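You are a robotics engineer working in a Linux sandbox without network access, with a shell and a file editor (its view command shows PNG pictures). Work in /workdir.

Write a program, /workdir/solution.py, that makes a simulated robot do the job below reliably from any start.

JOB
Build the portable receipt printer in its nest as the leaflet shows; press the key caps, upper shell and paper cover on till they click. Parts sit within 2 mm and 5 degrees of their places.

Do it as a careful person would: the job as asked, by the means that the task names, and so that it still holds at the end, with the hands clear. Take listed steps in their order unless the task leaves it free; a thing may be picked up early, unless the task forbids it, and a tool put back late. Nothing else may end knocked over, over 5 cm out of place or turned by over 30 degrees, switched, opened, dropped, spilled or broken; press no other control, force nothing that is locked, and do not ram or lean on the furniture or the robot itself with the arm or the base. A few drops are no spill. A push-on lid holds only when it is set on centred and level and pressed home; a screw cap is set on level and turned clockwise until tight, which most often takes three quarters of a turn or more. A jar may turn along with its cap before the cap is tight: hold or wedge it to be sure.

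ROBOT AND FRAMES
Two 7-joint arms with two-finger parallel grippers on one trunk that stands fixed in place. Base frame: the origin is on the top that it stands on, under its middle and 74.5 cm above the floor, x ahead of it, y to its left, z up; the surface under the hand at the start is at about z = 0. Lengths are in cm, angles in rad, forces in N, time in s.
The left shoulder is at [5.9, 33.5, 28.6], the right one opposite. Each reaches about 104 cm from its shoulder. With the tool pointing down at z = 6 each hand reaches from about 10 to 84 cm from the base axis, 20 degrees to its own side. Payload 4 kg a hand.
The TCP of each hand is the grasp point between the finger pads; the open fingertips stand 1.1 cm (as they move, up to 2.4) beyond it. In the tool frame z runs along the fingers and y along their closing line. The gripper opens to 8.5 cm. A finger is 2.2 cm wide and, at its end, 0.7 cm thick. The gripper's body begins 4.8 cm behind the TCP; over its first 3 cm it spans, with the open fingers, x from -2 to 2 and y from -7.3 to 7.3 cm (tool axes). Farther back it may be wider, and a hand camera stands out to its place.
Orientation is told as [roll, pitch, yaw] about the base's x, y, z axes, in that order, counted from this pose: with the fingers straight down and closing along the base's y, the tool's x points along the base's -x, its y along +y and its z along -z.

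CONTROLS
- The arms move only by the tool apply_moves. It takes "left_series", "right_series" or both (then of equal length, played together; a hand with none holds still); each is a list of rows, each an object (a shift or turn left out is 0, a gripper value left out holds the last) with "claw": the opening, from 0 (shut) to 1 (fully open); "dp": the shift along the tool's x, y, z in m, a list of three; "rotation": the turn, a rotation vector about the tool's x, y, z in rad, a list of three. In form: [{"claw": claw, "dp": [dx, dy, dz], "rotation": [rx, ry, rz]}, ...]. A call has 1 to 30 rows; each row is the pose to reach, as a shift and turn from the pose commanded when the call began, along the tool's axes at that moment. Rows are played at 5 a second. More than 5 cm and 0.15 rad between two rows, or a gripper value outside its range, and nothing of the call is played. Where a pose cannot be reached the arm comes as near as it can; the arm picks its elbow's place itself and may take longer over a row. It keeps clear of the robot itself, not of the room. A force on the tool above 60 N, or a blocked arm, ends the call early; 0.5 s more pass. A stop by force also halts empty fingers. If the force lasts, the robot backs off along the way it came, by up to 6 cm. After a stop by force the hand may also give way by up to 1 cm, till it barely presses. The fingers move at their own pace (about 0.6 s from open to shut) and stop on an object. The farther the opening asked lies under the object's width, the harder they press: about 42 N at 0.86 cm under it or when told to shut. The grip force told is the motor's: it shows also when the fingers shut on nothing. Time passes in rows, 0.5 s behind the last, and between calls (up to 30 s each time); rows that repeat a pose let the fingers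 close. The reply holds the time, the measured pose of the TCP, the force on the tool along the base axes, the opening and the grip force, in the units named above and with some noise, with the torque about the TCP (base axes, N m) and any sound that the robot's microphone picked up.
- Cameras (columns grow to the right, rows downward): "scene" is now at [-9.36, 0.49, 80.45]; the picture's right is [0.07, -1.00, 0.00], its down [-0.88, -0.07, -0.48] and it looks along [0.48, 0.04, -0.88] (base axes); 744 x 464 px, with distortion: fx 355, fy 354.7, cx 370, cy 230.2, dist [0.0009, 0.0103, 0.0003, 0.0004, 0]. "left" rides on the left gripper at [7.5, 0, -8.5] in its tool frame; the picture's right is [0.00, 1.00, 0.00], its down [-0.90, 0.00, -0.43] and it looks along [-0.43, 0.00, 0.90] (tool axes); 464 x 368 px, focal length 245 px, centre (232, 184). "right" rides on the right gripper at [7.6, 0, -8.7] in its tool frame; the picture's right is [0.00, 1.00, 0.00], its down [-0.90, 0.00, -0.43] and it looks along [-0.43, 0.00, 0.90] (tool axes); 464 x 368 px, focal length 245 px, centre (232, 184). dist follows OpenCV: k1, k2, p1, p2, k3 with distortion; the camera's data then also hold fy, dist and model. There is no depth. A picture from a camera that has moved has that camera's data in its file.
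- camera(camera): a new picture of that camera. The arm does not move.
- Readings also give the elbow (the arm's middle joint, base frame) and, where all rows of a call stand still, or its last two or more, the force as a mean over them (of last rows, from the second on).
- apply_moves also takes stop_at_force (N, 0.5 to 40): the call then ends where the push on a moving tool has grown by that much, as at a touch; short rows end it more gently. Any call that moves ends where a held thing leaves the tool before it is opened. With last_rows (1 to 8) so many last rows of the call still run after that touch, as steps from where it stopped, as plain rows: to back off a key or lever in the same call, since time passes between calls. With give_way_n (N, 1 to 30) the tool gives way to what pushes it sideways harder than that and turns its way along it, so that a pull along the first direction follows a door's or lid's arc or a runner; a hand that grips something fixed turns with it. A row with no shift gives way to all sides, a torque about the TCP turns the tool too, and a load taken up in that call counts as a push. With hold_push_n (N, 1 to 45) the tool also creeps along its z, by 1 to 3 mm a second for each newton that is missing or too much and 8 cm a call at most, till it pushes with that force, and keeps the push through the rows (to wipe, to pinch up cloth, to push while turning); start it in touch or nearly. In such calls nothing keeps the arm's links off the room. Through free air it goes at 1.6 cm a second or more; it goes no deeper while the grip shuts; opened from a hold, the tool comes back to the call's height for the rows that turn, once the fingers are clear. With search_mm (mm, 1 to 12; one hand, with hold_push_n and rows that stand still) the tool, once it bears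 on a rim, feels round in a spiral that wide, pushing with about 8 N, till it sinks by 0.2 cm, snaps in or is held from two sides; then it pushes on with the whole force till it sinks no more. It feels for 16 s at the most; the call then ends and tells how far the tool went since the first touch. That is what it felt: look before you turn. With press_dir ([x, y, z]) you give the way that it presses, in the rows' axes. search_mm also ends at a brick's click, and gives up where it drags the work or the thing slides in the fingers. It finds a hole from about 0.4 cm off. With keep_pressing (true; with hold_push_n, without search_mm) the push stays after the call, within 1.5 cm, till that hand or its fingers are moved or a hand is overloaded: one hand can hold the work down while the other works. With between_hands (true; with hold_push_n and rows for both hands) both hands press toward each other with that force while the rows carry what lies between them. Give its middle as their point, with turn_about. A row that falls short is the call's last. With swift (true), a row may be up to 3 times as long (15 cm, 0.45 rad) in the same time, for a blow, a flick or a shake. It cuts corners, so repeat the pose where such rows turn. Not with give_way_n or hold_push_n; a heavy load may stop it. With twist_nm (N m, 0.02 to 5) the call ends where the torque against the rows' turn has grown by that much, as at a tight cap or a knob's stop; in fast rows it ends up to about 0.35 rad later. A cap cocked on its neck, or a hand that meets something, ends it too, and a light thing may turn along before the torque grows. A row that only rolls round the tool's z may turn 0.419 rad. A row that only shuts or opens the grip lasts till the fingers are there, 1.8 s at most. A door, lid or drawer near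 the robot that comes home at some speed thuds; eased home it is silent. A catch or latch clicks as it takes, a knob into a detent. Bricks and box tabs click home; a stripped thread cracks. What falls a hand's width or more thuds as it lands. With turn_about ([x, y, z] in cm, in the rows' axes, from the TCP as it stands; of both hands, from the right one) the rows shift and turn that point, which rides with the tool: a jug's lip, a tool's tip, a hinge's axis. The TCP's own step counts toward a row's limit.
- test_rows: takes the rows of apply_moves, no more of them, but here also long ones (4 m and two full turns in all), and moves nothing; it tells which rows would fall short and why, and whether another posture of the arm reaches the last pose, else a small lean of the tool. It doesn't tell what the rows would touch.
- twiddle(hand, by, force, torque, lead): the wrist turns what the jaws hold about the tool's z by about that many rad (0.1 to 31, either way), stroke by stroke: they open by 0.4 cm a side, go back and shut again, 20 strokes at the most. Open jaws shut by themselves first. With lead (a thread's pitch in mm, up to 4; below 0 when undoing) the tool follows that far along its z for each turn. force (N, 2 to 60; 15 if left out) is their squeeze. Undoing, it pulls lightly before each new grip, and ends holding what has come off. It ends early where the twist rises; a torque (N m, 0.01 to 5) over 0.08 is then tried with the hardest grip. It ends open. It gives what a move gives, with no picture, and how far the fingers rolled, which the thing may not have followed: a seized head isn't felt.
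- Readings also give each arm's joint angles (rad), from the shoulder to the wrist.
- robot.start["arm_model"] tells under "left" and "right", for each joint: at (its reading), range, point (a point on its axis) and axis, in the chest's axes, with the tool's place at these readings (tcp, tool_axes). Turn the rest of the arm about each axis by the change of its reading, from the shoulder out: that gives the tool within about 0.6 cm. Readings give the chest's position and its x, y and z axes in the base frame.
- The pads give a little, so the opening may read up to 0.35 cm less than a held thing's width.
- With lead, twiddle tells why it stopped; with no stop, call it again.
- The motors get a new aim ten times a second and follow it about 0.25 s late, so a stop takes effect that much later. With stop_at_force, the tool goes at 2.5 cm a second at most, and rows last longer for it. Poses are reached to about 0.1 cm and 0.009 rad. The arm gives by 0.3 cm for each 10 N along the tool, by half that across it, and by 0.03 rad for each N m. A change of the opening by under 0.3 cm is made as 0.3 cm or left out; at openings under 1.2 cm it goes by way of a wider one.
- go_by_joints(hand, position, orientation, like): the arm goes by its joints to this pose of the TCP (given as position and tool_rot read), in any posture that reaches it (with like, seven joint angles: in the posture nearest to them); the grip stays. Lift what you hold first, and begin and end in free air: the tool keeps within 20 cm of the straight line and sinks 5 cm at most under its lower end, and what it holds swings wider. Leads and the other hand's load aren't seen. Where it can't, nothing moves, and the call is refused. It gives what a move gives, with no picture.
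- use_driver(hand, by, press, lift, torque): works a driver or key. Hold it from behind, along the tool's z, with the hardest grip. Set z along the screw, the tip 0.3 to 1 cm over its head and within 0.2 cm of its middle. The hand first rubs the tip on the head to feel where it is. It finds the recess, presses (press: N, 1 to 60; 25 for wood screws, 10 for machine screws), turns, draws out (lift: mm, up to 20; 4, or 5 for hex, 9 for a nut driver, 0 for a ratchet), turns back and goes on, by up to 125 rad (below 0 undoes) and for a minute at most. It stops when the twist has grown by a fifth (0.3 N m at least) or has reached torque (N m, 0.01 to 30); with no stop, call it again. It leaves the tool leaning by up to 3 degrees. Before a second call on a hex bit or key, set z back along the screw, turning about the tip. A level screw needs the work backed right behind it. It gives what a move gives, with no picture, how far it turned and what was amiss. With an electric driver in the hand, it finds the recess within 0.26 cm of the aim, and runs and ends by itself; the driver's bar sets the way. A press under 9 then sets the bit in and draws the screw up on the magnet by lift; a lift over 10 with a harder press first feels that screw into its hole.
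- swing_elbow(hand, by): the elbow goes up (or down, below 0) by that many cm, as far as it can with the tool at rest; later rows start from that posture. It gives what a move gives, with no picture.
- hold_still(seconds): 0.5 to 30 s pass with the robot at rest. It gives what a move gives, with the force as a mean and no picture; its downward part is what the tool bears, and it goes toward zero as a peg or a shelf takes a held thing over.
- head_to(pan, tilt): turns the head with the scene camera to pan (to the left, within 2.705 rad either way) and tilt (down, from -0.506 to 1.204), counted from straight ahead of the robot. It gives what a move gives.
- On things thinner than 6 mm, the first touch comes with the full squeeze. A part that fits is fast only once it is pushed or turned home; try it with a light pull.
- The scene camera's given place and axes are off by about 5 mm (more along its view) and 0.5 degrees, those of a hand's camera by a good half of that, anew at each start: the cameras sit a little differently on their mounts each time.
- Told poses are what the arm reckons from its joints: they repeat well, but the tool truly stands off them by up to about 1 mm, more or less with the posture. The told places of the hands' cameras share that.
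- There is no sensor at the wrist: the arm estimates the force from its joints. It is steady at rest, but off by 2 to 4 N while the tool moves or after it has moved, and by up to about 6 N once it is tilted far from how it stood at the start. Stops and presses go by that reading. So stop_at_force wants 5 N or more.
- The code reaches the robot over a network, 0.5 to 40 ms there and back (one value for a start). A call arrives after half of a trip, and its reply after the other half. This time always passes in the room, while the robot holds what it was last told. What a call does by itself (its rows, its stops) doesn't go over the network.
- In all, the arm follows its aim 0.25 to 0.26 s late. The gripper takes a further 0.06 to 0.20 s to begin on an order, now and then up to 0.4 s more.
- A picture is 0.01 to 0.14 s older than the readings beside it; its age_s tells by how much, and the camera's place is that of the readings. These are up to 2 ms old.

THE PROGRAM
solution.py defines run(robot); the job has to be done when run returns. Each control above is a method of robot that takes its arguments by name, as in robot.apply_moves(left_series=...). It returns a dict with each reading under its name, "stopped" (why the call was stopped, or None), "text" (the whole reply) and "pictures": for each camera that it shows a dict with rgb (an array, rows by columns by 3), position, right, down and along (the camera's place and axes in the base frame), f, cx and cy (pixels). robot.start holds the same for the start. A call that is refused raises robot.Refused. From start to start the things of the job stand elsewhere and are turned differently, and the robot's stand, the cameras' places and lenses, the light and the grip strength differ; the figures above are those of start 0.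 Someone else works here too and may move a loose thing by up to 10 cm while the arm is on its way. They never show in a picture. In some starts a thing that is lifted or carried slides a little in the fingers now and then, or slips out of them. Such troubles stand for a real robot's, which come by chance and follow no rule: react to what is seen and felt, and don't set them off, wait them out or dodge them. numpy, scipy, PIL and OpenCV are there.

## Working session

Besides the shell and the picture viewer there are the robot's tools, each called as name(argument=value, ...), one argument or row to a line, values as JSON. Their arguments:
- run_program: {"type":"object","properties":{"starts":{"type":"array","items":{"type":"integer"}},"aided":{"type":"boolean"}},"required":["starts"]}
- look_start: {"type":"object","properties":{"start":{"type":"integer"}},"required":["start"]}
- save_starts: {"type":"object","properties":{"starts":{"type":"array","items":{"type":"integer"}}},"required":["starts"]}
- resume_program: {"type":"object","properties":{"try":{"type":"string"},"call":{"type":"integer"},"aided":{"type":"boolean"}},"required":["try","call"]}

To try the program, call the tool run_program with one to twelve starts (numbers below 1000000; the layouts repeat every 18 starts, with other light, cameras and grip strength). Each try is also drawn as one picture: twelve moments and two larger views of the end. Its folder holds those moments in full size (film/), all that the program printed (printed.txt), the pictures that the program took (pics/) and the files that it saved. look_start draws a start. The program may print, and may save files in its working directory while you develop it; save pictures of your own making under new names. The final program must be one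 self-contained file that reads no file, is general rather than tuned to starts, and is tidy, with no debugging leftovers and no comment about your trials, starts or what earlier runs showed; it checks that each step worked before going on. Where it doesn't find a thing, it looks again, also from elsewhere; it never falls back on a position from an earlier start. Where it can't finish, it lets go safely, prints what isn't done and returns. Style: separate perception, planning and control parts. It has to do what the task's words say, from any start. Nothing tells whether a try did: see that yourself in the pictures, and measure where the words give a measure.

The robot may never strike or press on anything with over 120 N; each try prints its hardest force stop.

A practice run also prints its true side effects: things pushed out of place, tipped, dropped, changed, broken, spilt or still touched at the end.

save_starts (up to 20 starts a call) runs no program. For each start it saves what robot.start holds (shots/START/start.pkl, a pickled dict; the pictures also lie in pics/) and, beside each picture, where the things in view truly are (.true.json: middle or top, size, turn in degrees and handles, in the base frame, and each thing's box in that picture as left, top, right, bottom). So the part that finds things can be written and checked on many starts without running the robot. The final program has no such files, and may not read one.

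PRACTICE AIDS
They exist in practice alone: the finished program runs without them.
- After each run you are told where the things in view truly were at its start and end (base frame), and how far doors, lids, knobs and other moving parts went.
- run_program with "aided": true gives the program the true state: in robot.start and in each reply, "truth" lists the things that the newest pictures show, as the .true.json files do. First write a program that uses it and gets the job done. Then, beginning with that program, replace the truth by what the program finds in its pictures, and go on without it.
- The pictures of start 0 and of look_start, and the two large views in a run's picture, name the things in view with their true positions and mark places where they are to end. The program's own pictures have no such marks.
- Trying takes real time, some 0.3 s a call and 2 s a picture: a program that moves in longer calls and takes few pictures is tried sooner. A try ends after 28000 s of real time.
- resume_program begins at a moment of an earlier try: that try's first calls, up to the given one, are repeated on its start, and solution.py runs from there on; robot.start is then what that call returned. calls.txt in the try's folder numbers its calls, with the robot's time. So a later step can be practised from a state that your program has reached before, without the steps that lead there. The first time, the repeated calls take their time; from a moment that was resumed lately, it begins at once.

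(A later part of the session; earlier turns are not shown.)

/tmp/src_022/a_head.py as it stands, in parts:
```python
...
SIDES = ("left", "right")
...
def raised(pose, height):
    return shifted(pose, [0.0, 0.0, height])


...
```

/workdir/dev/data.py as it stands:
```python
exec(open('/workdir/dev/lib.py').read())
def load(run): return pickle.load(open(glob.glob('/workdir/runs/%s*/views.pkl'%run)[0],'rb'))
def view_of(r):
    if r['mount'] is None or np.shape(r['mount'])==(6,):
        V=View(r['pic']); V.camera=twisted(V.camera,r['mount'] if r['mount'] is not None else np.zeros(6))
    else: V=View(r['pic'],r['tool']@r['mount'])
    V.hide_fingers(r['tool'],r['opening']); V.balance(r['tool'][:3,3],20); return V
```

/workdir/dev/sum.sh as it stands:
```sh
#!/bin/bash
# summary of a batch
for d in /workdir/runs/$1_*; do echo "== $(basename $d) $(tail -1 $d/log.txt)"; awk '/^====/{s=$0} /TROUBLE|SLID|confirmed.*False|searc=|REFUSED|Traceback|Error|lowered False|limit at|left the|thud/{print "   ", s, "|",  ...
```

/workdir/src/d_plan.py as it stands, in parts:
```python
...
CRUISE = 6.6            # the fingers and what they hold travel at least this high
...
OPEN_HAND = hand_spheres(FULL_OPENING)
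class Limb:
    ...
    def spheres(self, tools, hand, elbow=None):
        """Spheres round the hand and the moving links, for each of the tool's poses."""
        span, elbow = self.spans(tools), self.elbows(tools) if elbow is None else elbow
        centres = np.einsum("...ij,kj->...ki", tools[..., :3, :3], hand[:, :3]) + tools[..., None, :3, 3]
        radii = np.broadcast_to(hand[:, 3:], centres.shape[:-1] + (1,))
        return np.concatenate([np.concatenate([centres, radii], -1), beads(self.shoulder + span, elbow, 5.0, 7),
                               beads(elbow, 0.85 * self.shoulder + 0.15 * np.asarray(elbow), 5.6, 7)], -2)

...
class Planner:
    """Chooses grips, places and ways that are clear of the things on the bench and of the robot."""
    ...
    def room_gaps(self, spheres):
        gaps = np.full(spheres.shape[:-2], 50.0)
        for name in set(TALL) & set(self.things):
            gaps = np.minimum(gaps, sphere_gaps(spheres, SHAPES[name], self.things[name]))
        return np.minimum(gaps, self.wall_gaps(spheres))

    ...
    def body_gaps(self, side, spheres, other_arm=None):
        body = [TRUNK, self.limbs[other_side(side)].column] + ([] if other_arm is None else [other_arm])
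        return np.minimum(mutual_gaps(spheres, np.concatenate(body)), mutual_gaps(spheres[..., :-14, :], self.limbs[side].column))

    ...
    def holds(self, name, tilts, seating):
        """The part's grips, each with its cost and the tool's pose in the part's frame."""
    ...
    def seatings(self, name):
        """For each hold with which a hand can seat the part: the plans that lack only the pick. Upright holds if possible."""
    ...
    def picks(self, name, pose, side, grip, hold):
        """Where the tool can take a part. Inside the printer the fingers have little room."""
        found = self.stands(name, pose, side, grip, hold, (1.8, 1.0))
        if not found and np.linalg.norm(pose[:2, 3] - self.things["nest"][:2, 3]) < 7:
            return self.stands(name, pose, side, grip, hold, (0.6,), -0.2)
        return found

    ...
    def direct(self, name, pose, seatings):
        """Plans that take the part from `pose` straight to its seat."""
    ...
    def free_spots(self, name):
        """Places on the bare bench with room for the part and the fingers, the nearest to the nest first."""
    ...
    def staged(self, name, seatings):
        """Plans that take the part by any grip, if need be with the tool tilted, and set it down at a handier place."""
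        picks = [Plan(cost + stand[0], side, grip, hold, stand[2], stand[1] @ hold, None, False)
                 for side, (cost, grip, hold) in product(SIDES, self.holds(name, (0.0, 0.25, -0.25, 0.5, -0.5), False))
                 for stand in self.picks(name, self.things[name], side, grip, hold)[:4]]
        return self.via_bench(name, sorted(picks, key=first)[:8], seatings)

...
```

run_program(
  starts=[167,169,183,184,186,188,189,190,191,192,193,194],
  aided=true,
)

```text
start 167: the program ran to its end; ended at 364 s after 219 calls; force stops 0; side effects: none; picture: runs/024_start167/film.png
truly, at the start (base frame, cm): grey lower shell middle [32.4, 14.3, 1.4], turned -50.0 degrees; blue battery pack middle [15.0, -7.6, 1.0], turned 10.0 degrees; charging jack middle [11.0, 1.4, 0.6], turned -175.0 degrees; yellow-labelled printer module middle [-7.2, -11.6, 1.6], turned -177.0 degrees; green control board middle [-0.4, 19.4, 1.9], turned 94.0 degrees; display module middle [15.2, 35.4, 0.6], turned 75.0 degrees; white paper roll middle [9.3, 63.1, 1.5], turned -134.0 degrees; green key cap middle [-1.2, 30.8, 0.6], turned 56.0 degrees; red key cap middle [3.8, 60.2, 0.6], turned -27.0 degrees; orange upper shell middle [34.7, 43.8, 1.3], turned -124.0 degrees; smoked paper cover middle [24.8, 62.2, 0.6], turned -7.0 degrees
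truly, at the end (base frame, cm): grey lower shell middle [13.2, 24.0, 2.2], turned 90.0 degrees; charging jack middle [19.3, 24.1, 1.6], turned 0.0 degrees; yellow-labelled printer module middle [9.0, 24.0, 2.7], turned -89.0 degrees; green control board middle [15.3, 24.1, 3.6], turned 90.0 degrees; display module middle [15.2, 35.4, 0.6], turned 75.0 degrees; white paper roll middle [9.3, 63.1, 1.5], turned -134.0 degrees; green key cap middle [-1.2, 30.8, 0.6], turned 56.0 degrees; red key cap middle [16.8, 26.3, 4.2], turned 83.0 degrees; orange upper shell middle [34.7, 43.8, 1.3], turned -124.0 degrees; smoked paper cover middle [24.8, 62.2, 0.6], turned -7.0 degrees; roll cradle middle [13.2, 51.0, 0.6], turned 90.0 degrees; black parts bin middle [-20.8, 74.0, 3.8], turned 90.0 degrees
Stopped: no hand can get at the green cap. Not mounted: green cap, display, upper shell, roll, cover.

start 169: the program ran to its end; ended at 554 s after 338 calls; force stops 0; side effects: none; picture: runs/024_start169/film.png
truly, at the start (base frame, cm): grey lower shell middle [34.5, 19.7, 1.4], turned -119.0 degrees; blue battery pack middle [52.2, 19.8, 1.0], turned 43.0 degrees; charging jack middle [35.8, -1.0, 0.6], turned -108.0 degrees; yellow-labelled printer module middle [45.9, 30.7, 1.6], turned 142.0 degrees; green control board middle [42.0, 7.1, 1.9], turned -133.0 degrees; display module middle [10.5, 2.7, 0.6], turned -133.0 degrees; white paper roll middle [4.8, 8.5, 1.5], turned 133.0 degrees; green key cap middle [14.4, -12.8, 0.6], turned 156.0 degrees; red key cap middle [30.1, -0.9, 0.6], turned -135.0 degrees; orange upper shell middle [-12.7, -7.4, 1.3], turned 64.0 degrees; smoked paper cover middle [15.8, -5.0, 0.6], turned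 -45.0 degrees; leaflet middle [42.0, -16.4, 13.3], turned -136.0 degrees; yellow parts bin middle [84.0, 19.2, 3.8], turned -135.0 degrees
truly, at the end (base frame, cm): grey lower shell middle [23.2, 6.4, 2.2], turned -135.0 degrees; charging jack middle [18.9, 10.7, 1.6], turned 135.0 degrees; yellow-labelled printer module middle [26.3, 3.4, 2.7], turned 45.0 degrees; green control board middle [21.8, 7.9, 3.6], turned -135.0 degrees; display module middle [22.5, 7.2, 3.9], turned -135.0 degrees; white paper roll middle [26.7, 2.9, 3.0], turned 45.0 degrees; green key cap middle [22.2, 10.6, 4.2], turned 178.0 degrees; red key cap middle [19.1, 7.4, 4.2], turned 135.0 degrees; orange upper shell middle [23.2, 6.4, 3.9], turned -135.0 degrees; smoked paper cover middle [26.5, 3.1, 5.2], turned -135.0 degrees; roll cradle middle [4.1, -12.6, 0.6], turned -135.0 degrees

start 183: the program ran to its end; ended at 462 s after 307 calls; force stops 0; side effects: none; picture: runs/024_start183/film.png
truly, at the start (base frame, cm): grey lower shell middle [22.8, 10.5, 1.4], turned 101.0 degrees; blue battery pack middle [16.3, 26.3, 1.0], turned 115.0 degrees; charging jack middle [21.6, 34.4, 0.6], turned -82.0 degrees; yellow-labelled printer module middle [41.8, 33.3, 1.6], turned 149.0 degrees; green control board middle [38.3, 10.5, 1.9], turned -93.0 degrees; display module middle [39.3, -8.3, 0.6], turned 163.0 degrees; white paper roll middle [17.8, -37.3, 1.5], turned 78.0 degrees; green key cap middle [0.0, -13.3, 0.6], turned 83.0 degrees; red key cap middle [17.3, -9.1, 0.6], turned 48.0 degrees; orange upper shell middle [26.6, -17.3, 1.3], turned -86.0 degrees; smoked paper cover middle [42.7, -32.8, 0.6], turned 63.0 degrees; leaflet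 middle [57.4, 2.8, 13.3], turned -91.0 degrees; roll cradle middle [26.8, -31.0, 0.6], turned -90.0 degrees; black parts bin middle [60.8, -54.0, 3.8], turned -90.0 degrees
truly, at the end (base frame, cm): grey lower shell middle [26.9, -4.0, 2.2], turned -90.0 degrees; yellow-labelled printer module middle [31.1, -4.0, 2.7], turned 90.0 degrees; green control board middle [24.8, -4.0, 3.6], turned -90.0 degrees; display module middle [25.9, -4.0, 3.9], turned 90.0 degrees; white paper roll middle [31.8, -4.0, 2.9], turned -90.0 degrees; green key cap middle [23.3, -1.8, 4.2], turned 60.0 degrees; red key cap middle [23.3, -6.2, 4.2], turned -128.0 degrees; orange upper shell middle [26.9, -4.0, 3.9], turned -90.0 degrees; smoked paper cover middle [31.5, -4.0, 5.2], turned 90.0 degrees; yellow parts bin middle [60.8, 48.0, 3.8], turned -90.0 degrees; black parts bin middle [60.8, -54.0, 3.8], turned -90.0 degrees; roll cradle middle [26.8, -31.0, 0.6], turned -90.0 degrees; board rest middle [38.3, 10.5, 0.7], turned -93.0 degrees

start 184: the program ran to its end; ended at 446 s after 320 calls; force stops 0; side effects: none; picture: runs/024_start184/film.png
truly, at the start (base frame, cm): grey lower shell middle [26.4, 20.1, 1.4], turned 81.0 degrees; blue battery pack middle [36.2, 39.9, 1.0], turned -57.0 degrees; charging jack middle [15.3, 31.6, 0.6], turned -72.0 degrees; yellow-labelled printer module middle [43.0, 24.5, 1.6], turned 153.0 degrees; green control board middle [40.9, 12.7, 1.9], turned -86.0 degrees; display module middle [44.4, -2.9, 0.6], turned 90.0 degrees; white paper roll middle [13.8, -22.0, 1.5], turned 32.0 degrees; green key cap middle [18.7, -4.7, 0.6], turned -89.0 degrees; red key cap middle [22.6, -25.1, 0.6], turned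 -24.0 degrees; orange upper shell middle [37.9, -12.1, 1.3], turned -98.0 degrees; smoked paper cover middle [47.2, -34.8, 0.6], turned -122.0 degrees; roll cradle middle [31.8, -26.0, 0.6], turned -90.0 degrees; leaflet middle [62.7, 3.4, 13.3], turned -92.0 degrees; black parts bin middle [65.8, -49.0, 3.8], turned -90.0 degrees
truly, at the end (base frame, cm): grey lower shell middle [31.8, 1.0, 2.2], turned -90.0 degrees; yellow-labelled printer module middle [36.0, 1.0, 2.7], turned 90.0 degrees; green control board middle [29.7, 1.0, 3.6], turned -91.0 degrees; display module middle [30.9, 0.9, 3.9], turned 89.0 degrees; white paper roll middle [36.7, 1.0, 3.0], turned 90.0 degrees; green key cap middle [28.3, 3.2, 4.2], turned -68.0 degrees; red key cap middle [28.2, -1.2, 4.2], turned -93.0 degrees; orange upper shell middle [31.8, 1.0, 3.9], turned -90.0 degrees; smoked paper cover middle [36.5, 1.0, 5.2], turned -90.0 degrees; roll cradle middle [31.8, -26.0, 0.6], turned -90.0 degrees; board rest middle [40.9, 12.7, 0.7], turned -86.0 degrees; black parts bin middle [65.8, -49.0, 3.8], turned -90.0 degrees; yellow parts bin middle [65.8, 53.0, 3.8], turned -90.0 degrees; leaflet middle [62.7, 3.4, 13.3], turned -92.0 degrees

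start 186: the program ran to its end; ended at 402 s after 286 calls; force stops 0; side effects: none; picture: runs/024_start186/film.png
truly, at the start (base frame, cm): grey lower shell middle [22.6, 16.5, 1.4], turned -171.0 degrees; blue battery pack middle [35.0, 23.4, 1.0], turned 58.0 degrees; charging jack middle [15.5, 27.9, 0.6], turned 143.0 degrees; yellow-labelled printer module middle [43.8, 33.3, 1.6], turned -131.0 degrees; green control board middle [40.4, 11.5, 1.9], turned -77.0 degrees; display module middle [28.4, -14.0, 0.6], turned -1.0 degrees; white paper roll middle [24.3, -21.5, 1.5], turned 32.0 degrees; green key cap middle [33.6, -32.3, 0.6], turned 31.0 degrees; red key cap middle [38.3, -27.4, 0.6], turned 29.0 degrees; orange upper shell middle [39.9, -12.4, 1.3], turned -103.0 degrees; smoked paper cover middle [48.6, -31.7, 0.6], turned -73.0 degrees; leaflet middle [62.0, 0.6, 13.3], turned -87.0 degrees; black parts bin middle [65.8, -49.0, 3.8], turned -90.0 degrees; roll cradle middle [31.8, -26.0, 0.6], turned -90.0 degrees
truly, at the end (base frame, cm): grey lower shell middle [31.8, 1.0, 2.2], turned -90.0 degrees; yellow-labelled printer module middle [36.1, 1.0, 2.7], turned 90.0 degrees; green control board middle [29.7, 1.1, 3.6], turned -90.0 degrees; display module middle [30.9, 1.1, 3.9], turned 90.0 degrees; white paper roll middle [36.8, 1.1, 2.9], turned 90.0 degrees; green key cap middle [28.2, 3.3, 4.2], turned 77.0 degrees; red key cap middle [28.2, -1.1, 4.2], turned 123.0 degrees; orange upper shell middle [31.8, 1.0, 3.9], turned -90.0 degrees; smoked paper cover middle [36.5, 1.1, 5.2], turned -90.0 degrees; roll cradle middle [31.8, -26.0, 0.6], turned -90.0 degrees; board rest middle [40.4, 11.5,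 0.7], turned -77.0 degrees; black parts bin middle [65.8, -49.0, 3.8], turned -90.0 degrees; yellow parts bin middle [65.8, 53.0, 3.8], turned -90.0 degrees; leaflet middle [62.0, 0.6, 13.3], turned -87.0 degrees

start 188: the program ran to its end; ended at 363 s after 250 calls; force stops 0; side effects: mp display is still touched; picture: runs/024_start188/film.png
truly, at the start (base frame, cm): grey lower shell middle [22.4, 21.9, 1.4], turned 75.0 degrees; blue battery pack middle [36.0, 29.0, 1.0], turned 83.0 degrees; charging jack middle [30.7, 34.6, 0.6], turned 158.0 degrees; yellow-labelled printer module middle [6.8, 21.5, 1.6], turned -77.0 degrees; green control board middle [35.7, 9.5, 1.9], turned -106.0 degrees; display module middle [48.6, -23.6, 0.6], turned 12.0 degrees; white paper roll middle [30.4, -33.1, 1.5], turned 44.0 degrees; green key cap middle [2.9, -21.8, 0.6], turned -63.0 degrees; red key cap middle [29.1, -6.0, 0.6], turned -177.0 degrees; orange upper shell middle [21.6, -15.2, 1.3], turned 82.0 degrees; smoked paper cover middle [0.9, -14.2, 0.6], turned -112.0 degrees; leaflet middle [51.7, 1.2, 13.3], turned -88.0 degrees; roll cradle middle [21.8, -26.0, 0.6], turned -90.0 degrees; black parts bin middle [55.8, -49.0, 3.8], turned -90.0 degrees
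truly, at the end (base frame, cm): grey lower shell middle [21.8, 1.1, 2.2], turned -90.0 degrees; blue battery pack middle [19.5, 1.1, 2.0], turned 90.0 degrees; charging jack middle [15.7, 1.1, 1.6], turned -180.0 degrees; yellow-labelled printer module middle [25.9, 1.1, 2.7], turned 90.0 degrees; green control board middle [19.6, 1.1, 3.6], turned -90.0 degrees; display module middle [48.5, -23.5, 7.1], turned 12.0 degrees; white paper roll middle [30.4, -33.1, 1.5], turned 44.0 degrees; green key cap middle [18.1, 3.3, 4.2], turned -37.0 degrees; red key cap middle [18.1, -1.1, 4.2], turned -177.0 degrees; orange upper shell middle [21.6, -15.2, 1.3], turned 82.0 degrees; smoked paper cover middle [0.9, -14.2, 0.6], turned -112.0 degrees; yellow parts bin middle [55.8, 53.0, 3.8], turned -90.0 degrees; leaflet middle [51.7, 1.2, 13.3], turned -88.0 degrees; black parts bin middle [55.8, -49.0, 3.8], turned -90.0 degrees; roll cradle middle [21.8, -26.0, 0.6], turned -90.0 degrees; board rest middle [35.7, 9.5, 0.7], turned -106.0 degrees
Stopped: there is no way to set the display down. Not mounted: display, upper shell, roll, cover.

start 189: the program ran to its end; ended at 457 s after 334 calls; force stops 0; side effects: none; picture: runs/024_start189/film.png
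truly, at the start (base frame, cm): grey lower shell middle [28.1, 24.6, 1.4], turned -84.0 degrees; blue battery pack middle [21.8, 44.0, 1.0], turned 172.0 degrees; charging jack middle [16.3, 19.4, 0.6], turned -54.0 degrees; yellow-labelled printer module middle [26.2, 36.1, 1.6], turned 172.0 degrees; green control board middle [45.2, 29.8, 1.9], turned -105.0 degrees; display module middle [26.3, -19.0, 0.6], turned -125.0 degrees; white paper roll middle [15.2, 5.4, 1.5], turned 121.0 degrees; green key cap middle [23.6, -9.0, 0.6], turned 145.0 degrees; red key cap middle [24.9, 2.2, 0.6], turned 64.0 degrees; orange upper shell middle [38.8, -4.1, 1.3], turned 112.0 degrees; smoked paper cover middle [45.9, -20.4, 0.6], turned -128.0 degrees; board rest middle [45.2, 29.8, 0.7], turned -105.0 degrees; roll cradle middle [31.8, -16.0, 0.6], turned -90.0 degrees; leaflet middle [61.2, 12.1, 13.3], turned -89.0 degrees; yellow parts bin middle [65.8, 63.0, 3.8], turned -90.0 degrees
truly, at the end (base frame, cm): grey lower shell middle [31.8, 11.0, 2.2], turned -90.0 degrees; yellow-labelled printer module middle [36.0, 11.0, 2.7], turned 90.0 degrees; green control board middle [29.7, 11.0, 3.6], turned -90.0 degrees; display module middle [30.9, 11.0, 3.9], turned -90.0 degrees; white paper roll middle [36.7, 11.0, 3.0], turned 90.0 degrees; green key cap middle [28.2, 13.2, 4.2], turned 168.0 degrees; red key cap middle [28.2, 8.8, 4.2], turned 63.0 degrees; orange upper shell middle [31.8, 11.0, 3.9], turned -90.0 degrees; smoked paper cover middle [36.5, 11.0, 5.2], turned -90.0 degrees; board rest middle [45.2, 29.8, 0.7], turned -105.0 degrees; yellow parts bin middle [65.8, 63.0, 3.8], turned -90.0 degrees

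start 190: the program ran to its end; ended at 397 s after 262 calls; force stops 0; side effects: none; picture: runs/024_start190/film.png
truly, at the start (base frame, cm): grey lower shell middle [12.8, 2.7, 1.4], turned 174.0 degrees; blue battery pack middle [3.5, 21.3, 1.0], turned -139.0 degrees; charging jack middle [32.5, 18.3, 0.6], turned 32.0 degrees; yellow-labelled printer module middle [37.6, 36.0, 1.6], turned 179.0 degrees; green control board middle [45.3, 15.8, 1.9], turned -123.0 degrees; display module middle [29.2, -32.1, 0.6], turned 142.0 degrees; white paper roll middle [33.0, -12.8, 1.5], turned -156.0 degrees; green key cap middle [44.3, -18.5, 0.6], turned 137.0 degrees; red key cap middle [44.4, -36.9, 0.6], turned 116.0 degrees; orange upper shell middle [17.9, -17.1, 1.3], turned -8.0 degrees; smoked paper cover middle [44.9, 5.4, 0.6], turned -23.0 degrees; leaflet middle [63.2, -1.3, 13.3], turned -91.0 degrees; roll cradle middle [31.8, -26.0, 0.6], turned -90.0 degrees; black parts bin middle [65.8, -49.0, 3.8], turned -90.0 degrees
truly, at the end (base frame, cm): grey lower shell middle [31.8, 1.0, 2.2], turned -90.0 degrees; yellow-labelled printer module middle [36.0, 1.1, 2.7], turned 89.0 degrees; green control board middle [29.7, 1.1, 3.6], turned -90.0 degrees; display module middle [30.8, 1.1, 3.9], turned 90.0 degrees; white paper roll middle [36.7, 1.0, 2.9], turned -91.0 degrees; green key cap middle [28.2, 3.3, 4.2], turned -177.0 degrees; red key cap middle [28.2, -1.1, 4.2], turned -175.0 degrees; orange upper shell middle [31.8, 1.0, 3.9], turned -90.0 degrees; smoked paper cover middle [36.5, 1.0, 5.2], turned -90.0 degrees; board rest middle [45.3, 15.8, 0.7], turned -123.0 degrees; yellow parts bin middle [65.8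, 53.0, 3.8], turned -90.0 degrees

start 191: the program ran to its end; ended at 392 s after 263 calls; force stops 0; side effects: none; picture: runs/024_start191/film.png
truly, at the start (base frame, cm): grey lower shell middle [24.1, 32.0, 1.4], turned -88.0 degrees; blue battery pack middle [12.0, 18.0, 1.0], turned 13.0 degrees; charging jack middle [47.2, 5.6, 0.6], turned 121.0 degrees; yellow-labelled printer module middle [38.1, 32.5, 1.6], turned -123.0 degrees; green control board middle [46.4, 19.2, 1.9], turned -119.0 degrees; display module middle [52.0, -13.7, 0.6], turned -53.0 degrees; white paper roll middle [28.6, 26.0, 1.5], turned 1.0 degrees; green key cap middle [25.4, -24.0, 0.6], turned 91.0 degrees; red key cap middle [14.9, -0.6, 0.6], turned -10.0 degrees; orange upper shell middle [30.7, -3.2, 1.3], turned -92.0 degrees; smoked paper cover middle [43.3, -27.3, 0.6], turned -41.0 degrees; leaflet middle [63.4, 11.1, 13.3], turned -90.0 degrees; roll cradle middle [31.8, -16.0, 0.6], turned -90.0 degrees; yellow parts bin middle [65.8, 63.0, 3.8], turned -90.0 degrees; black parts bin middle [65.8, -39.0, 3.8], turned -90.0 degrees
truly, at the end (base frame, cm): grey lower shell middle [31.8, 11.0, 2.2], turned -90.0 degrees; yellow-labelled printer module middle [36.0, 11.0, 2.7], turned 90.0 degrees; display module middle [30.9, 10.9, 3.9], turned -90.0 degrees; white paper roll middle [36.7, 11.0, 2.9], turned 90.0 degrees; green key cap middle [28.3, 13.1, 4.2], turned 159.0 degrees; red key cap middle [28.3, 8.7, 4.2], turned 102.0 degrees; orange upper shell middle [31.8, 11.0, 3.9], turned -90.0 degrees; smoked paper cover middle [36.5, 11.0, 5.2], turned 90.0 degrees; roll cradle middle [31.8, -16.0, 0.6], turned -90.0 degrees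; black parts bin middle [65.8, -39.0, 3.8], turned -90.0 degrees

start 192: the program ran to its end; ended at 382 s after 264 calls; force stops 0; side effects: none; picture: runs/024_start192/film.png
truly, at the start (base frame, cm): grey lower shell middle [29.0, 33.4, 1.4], turned 0.0 degrees; blue battery pack middle [13.4, 8.6, 1.0], turned 111.0 degrees; charging jack middle [53.5, 33.0, 0.6], turned 65.0 degrees; yellow-labelled printer module middle [41.7, 25.6, 1.6], turned -18.0 degrees; green control board middle [41.6, 10.1, 1.9], turned -58.0 degrees; display module middle [32.4, 8.7, 0.6], turned 3.0 degrees; white paper roll middle [48.7, 6.2, 1.5], turned 128.0 degrees; green key cap middle [14.9, 1.8, 0.6], turned 132.0 degrees; red key cap middle [43.1, -10.2, 0.6], turned -2.0 degrees; orange upper shell middle [30.1, -14.6, 1.3], turned -90.0 degrees; smoked paper cover middle [43.8, -28.1, 0.6], turned -1.0 degrees; leaflet middle [62.9, -0.6, 13.3], turned -88.0 degrees; roll cradle middle [31.8, -26.0, 0.6], turned -90.0 degrees; yellow parts bin middle [65.8, 53.0, 3.8], turned -90.0 degrees
truly, at the end (base frame, cm): grey lower shell middle [31.8, 1.0, 2.2], turned -90.0 degrees; yellow-labelled printer module middle [36.0, 1.0, 2.7], turned 91.0 degrees; green control board middle [29.7, 0.9, 3.6], turned -90.0 degrees; display module middle [30.8, 0.9, 3.9], turned -90.0 degrees; white paper roll middle [36.7, 1.0, 2.9], turned 91.0 degrees; green key cap middle [28.2, 3.1, 4.2], turned -140.0 degrees; red key cap middle [28.2, -1.3, 4.2], turned -77.0 degrees; orange upper shell middle [31.8, 1.0, 3.9], turned -90.0 degrees; smoked paper cover middle [36.5, 1.0, 5.2], turned 90.0 degrees; roll cradle middle [31.8, -26.0, 0.6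], turned -90.0 degrees; board rest middle [41.6, 10.1, 0.7], turned -58.0 degrees; black parts bin middle [65.8, -49.0, 3.8], turned -90.0 degrees; yellow parts bin middle [65.8, 53.0, 3.8], turned -90.0 degrees; leaflet middle [62.9, -0.6, 13.3], turned -88.0 degrees

start 193: the program ran to its end; ended at 651 s after 399 calls; force stops 0; side effects: none; picture: runs/024_start193/film.png
truly, at the start (base frame, cm): grey lower shell middle [28.6, 20.1, 1.4], turned -115.0 degrees; blue battery pack middle [9.9, 17.9, 1.0], turned 65.0 degrees; charging jack middle [46.9, 4.1, 0.6], turned 100.0 degrees; yellow-labelled printer module middle [53.6, 35.2, 1.6], turned 168.0 degrees; green control board middle [46.2, 21.8, 1.9], turned -93.0 degrees; display module middle [47.8, -27.0, 0.6], turned 173.0 degrees; white paper roll middle [38.4, -35.1, 1.5], turned 171.0 degrees; green key cap middle [41.1, 8.0, 0.6], turned 108.0 degrees; red key cap middle [14.4, -6.8, 0.6], turned -140.0 degrees; orange upper shell middle [31.2, -10.6, 1.3], turned 88.0 degrees; smoked paper cover middle [12.5, 1.1, 0.6], turned 4.0 degrees; leaflet middle [61.3, 1.9, 13.3], turned -91.0 degrees; roll cradle middle [31.8, -26.0, 0.6], turned -90.0 degrees; black parts bin middle [65.8, -49.0, 3.8], turned -90.0 degrees; yellow parts bin middle [65.8, 53.0, 3.8], turned -90.0 degrees
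truly, at the end (base frame, cm): grey lower shell middle [31.8, 1.1, 2.2], turned -90.0 degrees; charging jack middle [25.8, 1.0, 1.6], turned -180.0 degrees; yellow-labelled printer module middle [36.1, 1.0, 2.7], turned 90.0 degrees; green control board middle [29.8, 1.1, 3.6], turned -90.0 degrees; display module middle [30.9, 1.1, 3.9], turned -90.0 degrees; white paper roll middle [36.8, 1.0, 2.9], turned -90.0 degrees; green key cap middle [28.3, 3.3, 4.2], turned 152.0 degrees; red key cap middle [28.3, -1.1, 4.2], turned -164.0 degrees; orange upper shell middle [31.8, 1.1, 3.9], turned -90.0 degrees; smoked paper cover middle [36.5, 1.1, 5.2], turned -90.0 degrees; board rest middle [46.2, 21.8, 0.7], turned -93.0 degrees; roll cradle middle [31.8, -26.0, 0.6], turned -90.0 degrees; black parts bin middle [65.8, -49.0, 3.8], turned -90.0 degrees; yellow parts bin middle [65.8, 53.0, 3.8], turned -90.0 degrees; leaflet middle [61.3, 1.9, 13.3], turned -91.0 degrees

start 194: the program ran to its end; ended at 448 s after 330 calls; force stops 0; side effects: none; picture: runs/024_start194/film.png
truly, at the start (base frame, cm): grey lower shell middle [23.7, 15.5, 1.4], turned -96.0 degrees; blue battery pack middle [33.1, 40.0, 1.0], turned 87.0 degrees; charging jack middle [25.9, 24.0, 0.6], turned 132.0 degrees; yellow-labelled printer module middle [46.3, 28.0, 1.6], turned 171.0 degrees; green control board middle [44.3, 10.3, 1.9], turned -83.0 degrees; display module middle [39.7, -21.6, 0.6], turned -116.0 degrees; white paper roll middle [34.8, 0.6, 2.3], turned 16.0 degrees; green key cap middle [24.8, -15.3, 0.6], turned 152.0 degrees; red key cap middle [46.7, 0.5, 0.6], turned -43.0 degrees; orange upper shell middle [39.7, -9.7, 1.3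], turned -88.0 degrees; smoked paper cover middle [18.7, -29.9, 0.6], turned -118.0 degrees; leaflet middle [61.8, -2.5, 13.3], turned -93.0 degrees; roll cradle middle [31.8, -26.0, 0.6], turned -90.0 degrees; yellow parts bin middle [65.8, 53.0, 3.8], turned -90.0 degrees
truly, at the end (base frame, cm): grey lower shell middle [31.8, 1.0, 2.2], turned -90.0 degrees; yellow-labelled printer module middle [36.1, 0.9, 2.7], turned 90.0 degrees; green control board middle [29.7, 0.9, 3.6], turned -90.0 degrees; display module middle [30.8, 0.9, 3.9], turned -90.0 degrees; white paper roll middle [36.8, 1.0, 2.9], turned 90.0 degrees; green key cap middle [28.2, 3.1, 4.2], turned 175.0 degrees; red key cap middle [28.2, -1.3, 4.2], turned -133.0 degrees; orange upper shell middle [31.8, 1.0, 3.9], turned -90.0 degrees; smoked paper cover middle [36.5, 1.0, 5.2], turned -90.0 degrees; board rest middle [44.3, 10.3, 0.7], turned -83.0 degrees; yellow parts bin middle [65.8, 53.0, 3.8], turned -90.0 degrees; leaflet middle [61.8, -2.5, 13.3], turned -93.0 degrees
```

```bash
cd /workdir && cp -r src /tmp/src_024 && dev/sum.sh 024 8 | cut -c1-200
```

```text
== 024_start167 END seated 6 clock 364.2 pics 47 cpu 66
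    ==== green cap at call 199 |    TROUBLE in approach no hand can get at the green cap
    ==== green cap at call 199 |    TROUBLE in approach no hand can get at the green cap
    ==== green cap at call 199 |    TROUBLE in approach no hand can get at the green cap
    ==== green cap at call 199 |    TROUBLE in approach no hand can get at the green cap
    ==== green cap at call 199 |    TROUBLE in approach no hand can get at the green cap
    ==== green cap at call 199 |    TROUBLE in approach no hand can get at the green cap
    ==== green cap at call 199 |    TROUBLE in approach no hand can get at the green cap
    ==== green cap at call 199 |    TROUBLE in approach no hand can get at the green cap
== 024_start169 END seated 11 clock 553.7 pics 81 cpu 104
    ==== lower shell at call 41 |    TROUBLE in take the lower shell has moved
    ==== upper shell at call 214 |    TROUBLE in approach no hand can get at the upper shell
    ==== upper shell at call 214 |    TROUBLE in approach no hand can get at the upper shell
    ==== upper shell at call 214 |    TROUBLE in approach no hand can get at the upper shell
    ==== upper shell at call 214 |   [253] 397.0 r n30  [-9.06, -15.2, 10.82] yaw 3.09 F [0.8, 2.1, 0.0] o 3.72 j 2.7 0.2 0.5 -2.0 stopped in row 11 (right hand): the held thing left the tool 
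    ==== upper shell at call 214 |    TROUBLE in insert the upper shell slipped out of the fingers
    ==== upper shell at call 214 |   [271] 431.2 r n29  [-5.29, -10.92, 10.8] yaw -2.58 F [0.2, 1.9, -1.4] o 3.72 j 2.3 0.2 0.4 -1.3 stopped in row 3 (right hand): the held thing left the tool 
    ==== upper shell at call 214 |    TROUBLE in insert the upper shell slipped out of the fingers
== 024_start183 END seated 11 clock 462.1 pics 70 cpu 65
    ==== red cap at call 156 |    TROUBLE in take the fingers did not close on the red cap as they should
    ==== cover at call 287 |   [303] 456.4 r n2 hold_=16 press=[0.006999942833473391, -1.6940658945086007e-21, 0.9999755001000413] searc=3 [31.68, -4.03, 6.65] yaw -0.00 F [-0.1, 0.9, 2.5] o 7.01 j 0
== 024_start184 END seated 11 clock 446.2 pics 75 cpu 58
    ==== lower shell at call 53 |       SLID [0.08 0.   0.25]
    ==== upper shell at call 216 |   [227] 327.2 l n6  [41.43, -12.59, 9.91] yaw 2.99 F [-1.0, -0.1, 1.7] o 5.61 j 1.0 0.8 0.2 -0.6 stopped in row 6 (left hand): the held thing left the tool 
    ==== upper shell at call 216 |    TROUBLE in take the upper shell slipped out of the fingers
    ==== upper shell at call 216 |   [241] 343.2 l n6  [41.59, -12.56, 10.39] yaw -0.16 F [-0.4, -0.5, 0.9] o 5.61 j 0.6 0.9 -0.6 2.0 stopped in row 6 (left hand): the held thing left the tool 
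    ==== upper shell at call 216 |    TROUBLE in take the upper shell slipped out of the fingers
    ==== roll at call 268 |   [279] 389.8 l n5  [13.94, -22.09, 10.86] yaw 2.12 F [-1.0, 0.2, 0.7] o 4.6 j 1.4 0.8 -0.1 -0.5 stopped in row 5 (left hand): the held thing left the tool 
    ==== roll at call 268 |    TROUBLE in take the roll slipped out of the fingers
== 024_start186 END seated 11 clock 401.7 pics 66 cpu 51
    ==== red cap at call 138 |    TROUBLE in take the red cap has moved
== 024_start188 END seated 7 clock 363.0 pics 60 cpu 58
    ==== lower shell at call 53 |    TROUBLE in take the lower shell has moved
    ==== printer module at call 122 |   [150] 225.6 r n7  [24.38, 13.9, 10.57] yaw 2.95 F [-0.3, 1.5, 0.7] o 6.2 j 1.3 0.7 0.2 -1.3 stopped in row 5 (right hand): the held thing left the tool 
    ==== printer module at call 122 |    TROUBLE in insert the printer module slipped out of the fingers
    ==== display at call 240 |    TROUBLE in set_down there is no way to set the display down
    ==== display at call 240 |    TROUBLE in set_down there is no way to set the display down
== 024_start189 END seated 11 clock 456.6 pics 79 cpu 60
    ==== lower shell at call 50 |   [63] 84.9 r n6  [26.43, 20.05, 10.13] yaw -3.04 F [0.9, 0.2, 1.3] o 0.0 j 1.6 0.9 0.8 -0.6 stopped in row 6 (right hand): the held thing left the tool 
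    ==== lower shell at call 50 |    TROUBLE in take the lower shell slipped out of the fingers
    ==== lower shell at call 50 |   [77] 103.3 r n6  [25.63, 26.42, 10.16] yaw 0.14 F [0.9, 0.2, -1.6] o 0.0 j 1.3 0.9 0.1 2.1 stopped in row 6 (right hand): the held thing left the tool 
    ==== lower shell at call 50 |    TROUBLE in take the lower shell slipped out of the fingers
    ==== cover at call 298 |   [311] 426.7 l n8  [44.95, 2.57, 9.67] yaw -3.14 F [0.9, -0.4, -1.4] o 6.09 j 0.6 0.7 -0.1 -0.7 stopped in row 8 (left hand): the held thing left the tool 
    ==== cover at call 298 |    TROUBLE in insert the cover slipped out of the fingers
    ==== cover at call 298 |   [330] 450.3 l n2 hold_=16 press=[0.001999998666666933, -0.0019999946666709335, 0.9999960000053333] searc=3 [36.55, 10.96, 6.7] yaw 0.01 F [-1.0, 0.3, 0.7] o 7.0 j 0.1 0
== 024_start190 END seated 11 clock 397.3 pics 62 cpu 45
    ==== cover at call 242 |   [258] 391.9 l n2 hold_=16 press=[0.003999989333341867, -4.336808689942018e-19, 0.9999920000106666] searc=3 [36.47, 1.27, 7.0] yaw 1.57 F [-1.5, -1.2, 0.9] o 5.24 j 0.6 
== 024_start191 END seated 11 clock 392.2 pics 62 cpu 47
== 024_start192 END seated 11 clock 382.4 pics 65 cpu 56
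    ==== red cap at call 133 |    TROUBLE in take the red cap has moved
== 024_start193 END seated 11 clock 650.9 pics 101 cpu 123
    ==== display at call 306 |    TROUBLE in take the display has moved
== 024_start194 END seated 11 clock 447.6 pics 72 cpu 50
    ==== battery at call 99 |   [117] 173.5 l n2 hold_=8 press=[0.004999979166692708, -0.0, 0.9999875000260416] searc=3 [29.6, 0.93, 4.98] yaw -1.58 F [1.7, 2.9, 0.3] o 3.67 j 1.6 0.8 0.9 -1.6 stopped
    ==== battery at call 99 |       lowered False [-0.17  0.01 -0.55] [-0.1  0.2  0.4]
    ==== battery at call 99 |   [123] 187.7 l n2 hold_=8 press=[0.004999979166692708, -0.0, 0.9999875000260416] searc=6 [29.48, 0.97, 4.97] yaw -1.58 F [0.6, 0.8, 0.3] o 3.67 j 1.6 0.8 0.9 -1.6 stoppe
    ==== battery at call 99 |       lowered False [-0.13 -0.11 -0.54] [-0.7 -0.2  0.4]
    ==== battery at call 99 |    TROUBLE in insert the battery does not go into its place
    ==== battery at call 99 |   [142] 208.3 l n3  [29.5, 10.95, 10.03] yaw -1.57 F [1.1, 4.2, 0.7] o 2.84 j 1.5 0.6 1.1 -1.5 stopped in row 3 (left hand): the held thing left the tool 
    ==== battery at call 99 |    TROUBLE in insert the battery slipped out of the fingers
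    ==== battery at call 99 |   [156] 222.9 l n5  [30.35, 12.79, 9.96] yaw 1.58 F [-0.4, 0.4, -0.3] o 2.79 j 0.9 0.4 0.2 1.0 stopped in row 5 (left hand): the held thing left the tool 
```

```bash
cd /workdir && awk '/==== green cap/{p=1} p' runs/024_start167/log.txt | head -20 | cut -c1-220; echo; awk '/==== display/{p=1} p' runs/024_start188/log.txt | head -40 | cut -c1-220; ls runs/024_start167 runs/024_start188
```

```text
==== green cap at call 199
next_part green cap
approach green cap 
park left 
  [201] 340.2 r n30  [12.75, 13.92, 9.95] yaw -0.37 F [0.9, -0.7, 0.5] o 8.52 j 1.3 0.7 -0.4 0.8  
  [202] 343.3 r n13  [-1.86, 29.07, 9.0] yaw 1.18 F [1.9, -0.7, -1.2] o 8.52 j 1.5 0.8 -0.6 1.5  
  [203] picture right #45
      best green cap q0.79 n20 [-1.12 30.79 -0.  ] vs truth [ 0.08 -0.01 -0.01] 0.0
      best green cap q0.75 n20 [-1.12 30.79 -0.01] vs truth [ 0.08 -0.01 -0.02] 0.0
      fit green cap q0.75 n20 [ 0.08  0.02 -0.  ] [ 0. -0.  0.] vs truth [ 0.08 -0.01 -0.02] 0.0 | guess [-0.01 -0.03 -0.01] 0.0
park left 
  [205] 346.0 l n6  [17.54, 62.7, 12.98] yaw 2.28 F [0.4, 0.4, 0.2] o 8.52 j -2.0 0.5 -1.0 1.4  
  [206] test right hand would fall short: row 3, 4, 5 (row 3: the arm would meet the other arm; short by 0.3 cm and 0.087 rad; no clear posture reaches the last pose from here; it does with the tool turned by [-0.
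   TROUBLE in approach no hand can get at the green cap
free_hands 
next_part green cap
approach green cap 
park left 
  [207] test right hand would fall short: row 3, 4, 5 (row 3: the arm would meet the other arm; short by 0.3 cm and 0.087 rad; no clear posture reaches the last pose from here; it does with the tool turned by [-0.
   TROUBLE in approach no hand can get at the green cap

==== display at call 240
next_part display
approach display 
park left 
  [242] 352.3 l n14  [44.22, 44.86, 24.08] yaw -0.70 F [0.4, -1.3, 1.0] o 8.48 j 0.3 0.3 0.8 -1.8  
  [244] 355.3 r n12  [48.91, -24.63, 8.74] yaw 1.78 F [-0.5, -0.7, 1.4] o 8.53 j -0.0 0.7 0.2 -0.7  
  [245] picture right #57
      best display q0.25 n20 [ 51.54 -21.72   0.  ] vs truth [2.94 1.88 0.02] -5.2
      best display q0.64 n20 [ 48.59 -23.59   0.01] vs truth [-0.01  0.01  0.03] 0.2
      fit display q0.75 n20 [-0.04  0.02  0.01] [ 0.  -0.   0.1] vs truth [-0.01  0.01  0.03] 0.2 | guess [ 0.03 -0.01  0.02] 0.1
take display right cost 10.2 grip [0.  0.  0.6 0.  3.4] open 5.2 tilt 0.50 final False
  [246] 357.9 r n5  [48.81, -24.68, 4.94] yaw 1.78 F [0.4, -1.3, 1.1] o 5.24 j -0.0 0.8 0.2 -0.6  
  [247] picture right #58
      fit display q0.83 n20 [0.01 0.07 0.01] [-0.  -0.  -0.3] vs truth [-0.02  0.08  0.04] -0.1 | guess [-0.01  0.01  0.03] 0.2
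  [248] 359.4 r n5 stop_=8 [48.82, -24.64, 2.47] yaw 1.78 F [-1.3, -1.3, 2.8] o 5.24 j -0.0 0.8 0.1 -0.6  
  [249] 361.2 r n2  [48.85, -24.69, 2.58] yaw 1.79 F [-0.8, -0.6, 3.1] o 3.4 j -0.0 0.8 0.1 -0.6  
  [250] 363.0 r n6  [48.81, -24.64, 9.08] yaw 1.79 F [-1.8, -1.6, -1.1] o 3.4 j -0.0 0.7 0.2 -0.7  
set_down right
   TROUBLE in set_down there is no way to set the display down
free_hands 
set_down right
   TROUBLE in set_down there is no way to set the display down
withdraw [21.77  1.   -0.  ]
END seated 7 clock 363.0 pics 60 cpu 58
runs/024_start167:
calls.txt
film
film.png
log.txt
pics
printed.txt
solution.py
state_108.pkl
state_125.pkl
state_146.pkl
state_164.pkl
state_199.pkl
state_57.pkl
state_78.pkl
views.pkl

runs/024_start188:
calls.txt
film
film.png
log.txt
pics
printed.txt
solution.py
state_105.pkl
state_122.pkl
state_171.pkl
state_189.pkl
state_220.pkl
state_240.pkl
state_53.pkl
state_85.pkl
views.pkl
```

```bash
cd /workdir && grep "\[206\]" runs/024_start167/calls.txt | cut -c1-600; sed -n 205,208p runs/024_start167/calls.txt | cut -c1-300; cat > /tmp/t8.py <<'E'
exec(open('/workdir/dev/data.py').read())
def planner(run,call):
    ST=pickle.load(open('/workdir/runs/%s/state_%d.pkl'%(run,call),'rb'))
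    th=ST['things']; P=Planner(ST['start'],th); P.bench.bare=ST['bare']; P.bench.supports=ST['supports']; return P,th,ST
E
cat > /tmp/t9.py <<'E'
exec(open('/tmp/t8.py').read())
P,th,ST=planner('024_start188',240)
S=P.seatings('display'); print([(s[0].side,round(s[0].cost,1),len(s)) for s in S])
print('direct',[(p.side,round(p.cost,1)) for p in P.direct('display',th['display'],S)])
for k in th: print(k,th[k][:3,3])
print(P.free_spots('display'))
print([(p.side,round(p.cost,1),p.goal[:3,3]) for p in P.staged('display',S)[:5]])
E
python3 /tmp/t9.py
```

```text
205 346.0 s apply_moves
206 346.0 s test_rows
207 347.1 s test_rows
208 348.3 s test_rows
[('left', np.float64(1.9), 2), ('right', np.float64(1.9), 2)]
direct []
nest [21.766  0.997 -0.   ]
leaflet [42.818  0.91  -0.021]
yellow bin [56.68  52.843 -0.008]
black bin [ 55.133 -48.872   0.   ]
upper shell [ 21.692 -15.147   0.014]
roll [ 30.497 -33.169   0.003]
cradle [ 21.983 -26.085   0.007]
cover [  0.978 -14.026  -0.004]
board rest [35.734  9.384  0.   ]
display [ 48.634 -23.606   0.002]
lower shell [21.748  1.044  0.8  ]
jack [15.698  1.094  1.04 ]
battery [19.52  1.04  1.04]
printer module [25.96   1.071  1.04 ]
board [19.606  1.057  3.05 ]
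red cap [18.057 -1.113  3.62 ]
green cap [18.117  3.323  3.62 ]
[array([24.766, 12.997,  0.   ]), array([30.766, 18.997,  0.   ]), array([18.766, 15.997,  0.   ]), array([12.766, 12.997,  0.   ]), array([21.766, 21.997,  0.   ]), array([ 6.766, 15.997,  0.   ]), array([33.766, 27.997,  0.   ]), array([27.766, 24.997,  0.   ]), array([ 33.766, -26.003,   0.   ]), array([ 39.766, -32.003,   0.   ])]
[('right', np.float64(6.2), array([24.766, 12.997,  0.   ])), ('right', np.float64(6.4), array([24.766, 12.997,  0.   ])), ('right', np.float64(6.5), array([24.766, 12.997,  0.   ])), ('right', np.float64(6.6), array([30.766, 18.997,  0.   ])), ('right', np.float64(6.6), array([24.766, 12.997,  0.   ]))]
```

View /workdir/runs/024_start167/film.png

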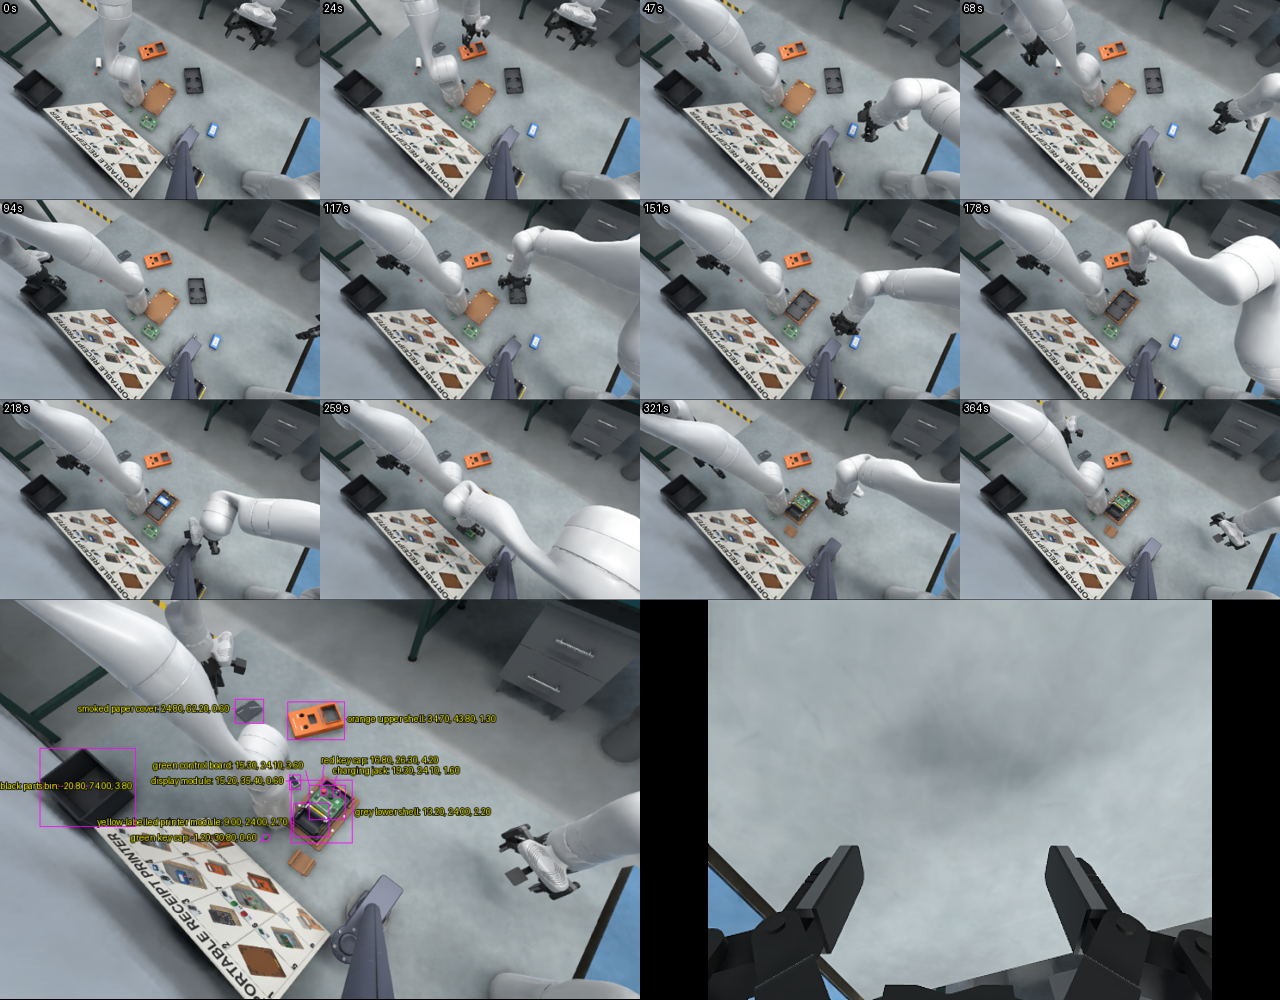

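```bash
cd /workdir && grep -h "test " runs/0{19,22,23,24}_*/log.txt | cut -c1-210 | sed 's/^ *\[[0-9]*\] //' | sort | uniq -c | sort -rn | head -12; cat > /tmp/t9.py <<'E'
exec(open('/tmp/t8.py').read())
P,th,ST=planner('024_start167',199)
name='green cap'
S=P.seatings(name); print([(s[0].side,round(s[0].cost,1),len(s)) for s in S])
print('direct',[(p.side,round(p.cost,1)) for p in P.direct(name,th[name],S)])
print(th[name][:3,3],th['leaflet'][:3,3])
for side,(cost,grip,hold) in product(SIDES,P.holds(name,(0.0,0.25,-0.25,0.5,-0.5,0.7,-0.7),False)):
    for st in P.picks(name,th[name],side,grip,hold)[:4]:
        tool=st[1]@hold; L=P.limbs[side]; sp=L.spheres(np.array([tool,raised(tool,CRUISE)]),OPEN_HAND)
        print(side,'%.1f+%.1f'%(cost,st[0]),np.round(grip[:2],1),tool[:3,3],'z',tool[:3,2],'x',tool[:3,0],'body',P.body_gaps(side,sp),'room',P.room_gaps(sp))
print(ST['start']['arm_model']['left']['point'][:4])
E
python3 /tmp/t9.py
```

```text
     12 test right hand would fall short: row 3, 4, 5 (row 3: the arm would meet the other arm; short by 0.3 cm and 0.087 rad; no clear posture reaches the last pose from here; it does with the tool turned by [
      3 test left hand would fall short: row 7, 8, 9 (row 7: the arm would meet the other arm; short by 2.3 cm and 0.035 rad; no clear posture reaches the last pose from here; it does with the tool turned by [-
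      3 test left hand would fall short: row 7, 8, 9 (row 7: the arm would meet the other arm; short by 2.1 cm and 0.052 rad; no clear posture reaches the last pose from here; it does with the tool turned by [0
      3 test left hand would fall short: row 16, 17, 18, 19 (row 16: the arm would meet the other arm; short by 0.9 cm and 0.052 rad; no clear posture reaches the last pose from here; it does with the tool turn
      3 test left hand would fall short: row 13, 14, 15 (row 13: the arm would meet the other arm; short by 2.0 cm and 0.209 rad; no clear posture reaches the last pose from here; it does with the tool turned b
      1 test right hand would fall short: row 16 (row 16: the arm would meet the robot's body; short by 3.1 cm and 0.017 rad; no clear posture reaches the last pose from here; it does with the tool turned by [-0
      1 test right hand would fall short: row 15, 16 (row 15: the arm would meet the robot's body; short by 0.2 cm and 0.052 rad; no clear posture reaches the last pose from here; it does with the tool turned by
      1 test right hand would fall short: row 10 (row 10: the arm would meet the robot's body; short by 4.1 cm and 0.017 rad; no clear posture reaches the last pose from here; it does with the tool turned by [0.
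      1 test right hand would fall short: row 10 (row 10: the arm would meet the robot's body; short by 2.1 cm and 0.017 rad; no clear posture reaches the last pose from here; it does with the tool turned by [0.
      1 test left hand would fall short: row 9, 10, 11, 12 (row 9: the arm would meet the other arm; short by 0.7 cm and 0.122 rad; no clear posture reaches the last pose from here; it does with the tool turned
      1 test left hand would fall short: row 6, 7, 8, 9, 10, 11, 12 (row 6: the arm would meet the other arm; short by 1.1 cm and 0.017 rad; no clear posture reaches the last pose from here; it does with the to
      1 test left hand would fall short: row 6, 7, 8, 9, 10, 11 (row 6: the arm would meet the other arm; short by 0.8 cm and 0.0 rad; no clear posture reaches the last pose from here; it does with the tool tur
[('right', np.float64(2.4), 8)]
direct []
[-1.205 30.768 -0.001] [-8.318 24.883 -0.011]
left 4.5+4.5 [ 0.  -0.6] [-2.025 28.787  2.64 ] z [ 0.247  0.595 -0.765] x [0.293 0.707 0.644] body [0.309 0.296] room [-0.258  2.739]
left 4.5+4.8 [ 0.  -0.6] [-2.025 28.787  2.64 ] z [ 0.247  0.595 -0.765] x [0.293 0.707 0.644] body [0.309 0.296] room [-0.258  2.739]
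right 3.0+3.3 [0.  0.6] [-1.874 29.152  2.729] z [ 0.183  0.443 -0.878] x [-0.336 -0.811 -0.479] body [0.058 0.043] room [0.175 3.172]
right 3.0+3.8 [0.  0.6] [-1.874 29.152  2.729] z [ 0.183  0.443 -0.878] x [-0.336 -0.811 -0.479] body [0.058 0.043] room [0.175 3.172]
[[6.0, 33.0, -12.83], [5.81, 33.5, 0.0], [12.37, 36.72, 19.74], [19.58, 38.86, 39.4]]grep: runs/019_*/log.txt: No such file or directory
```

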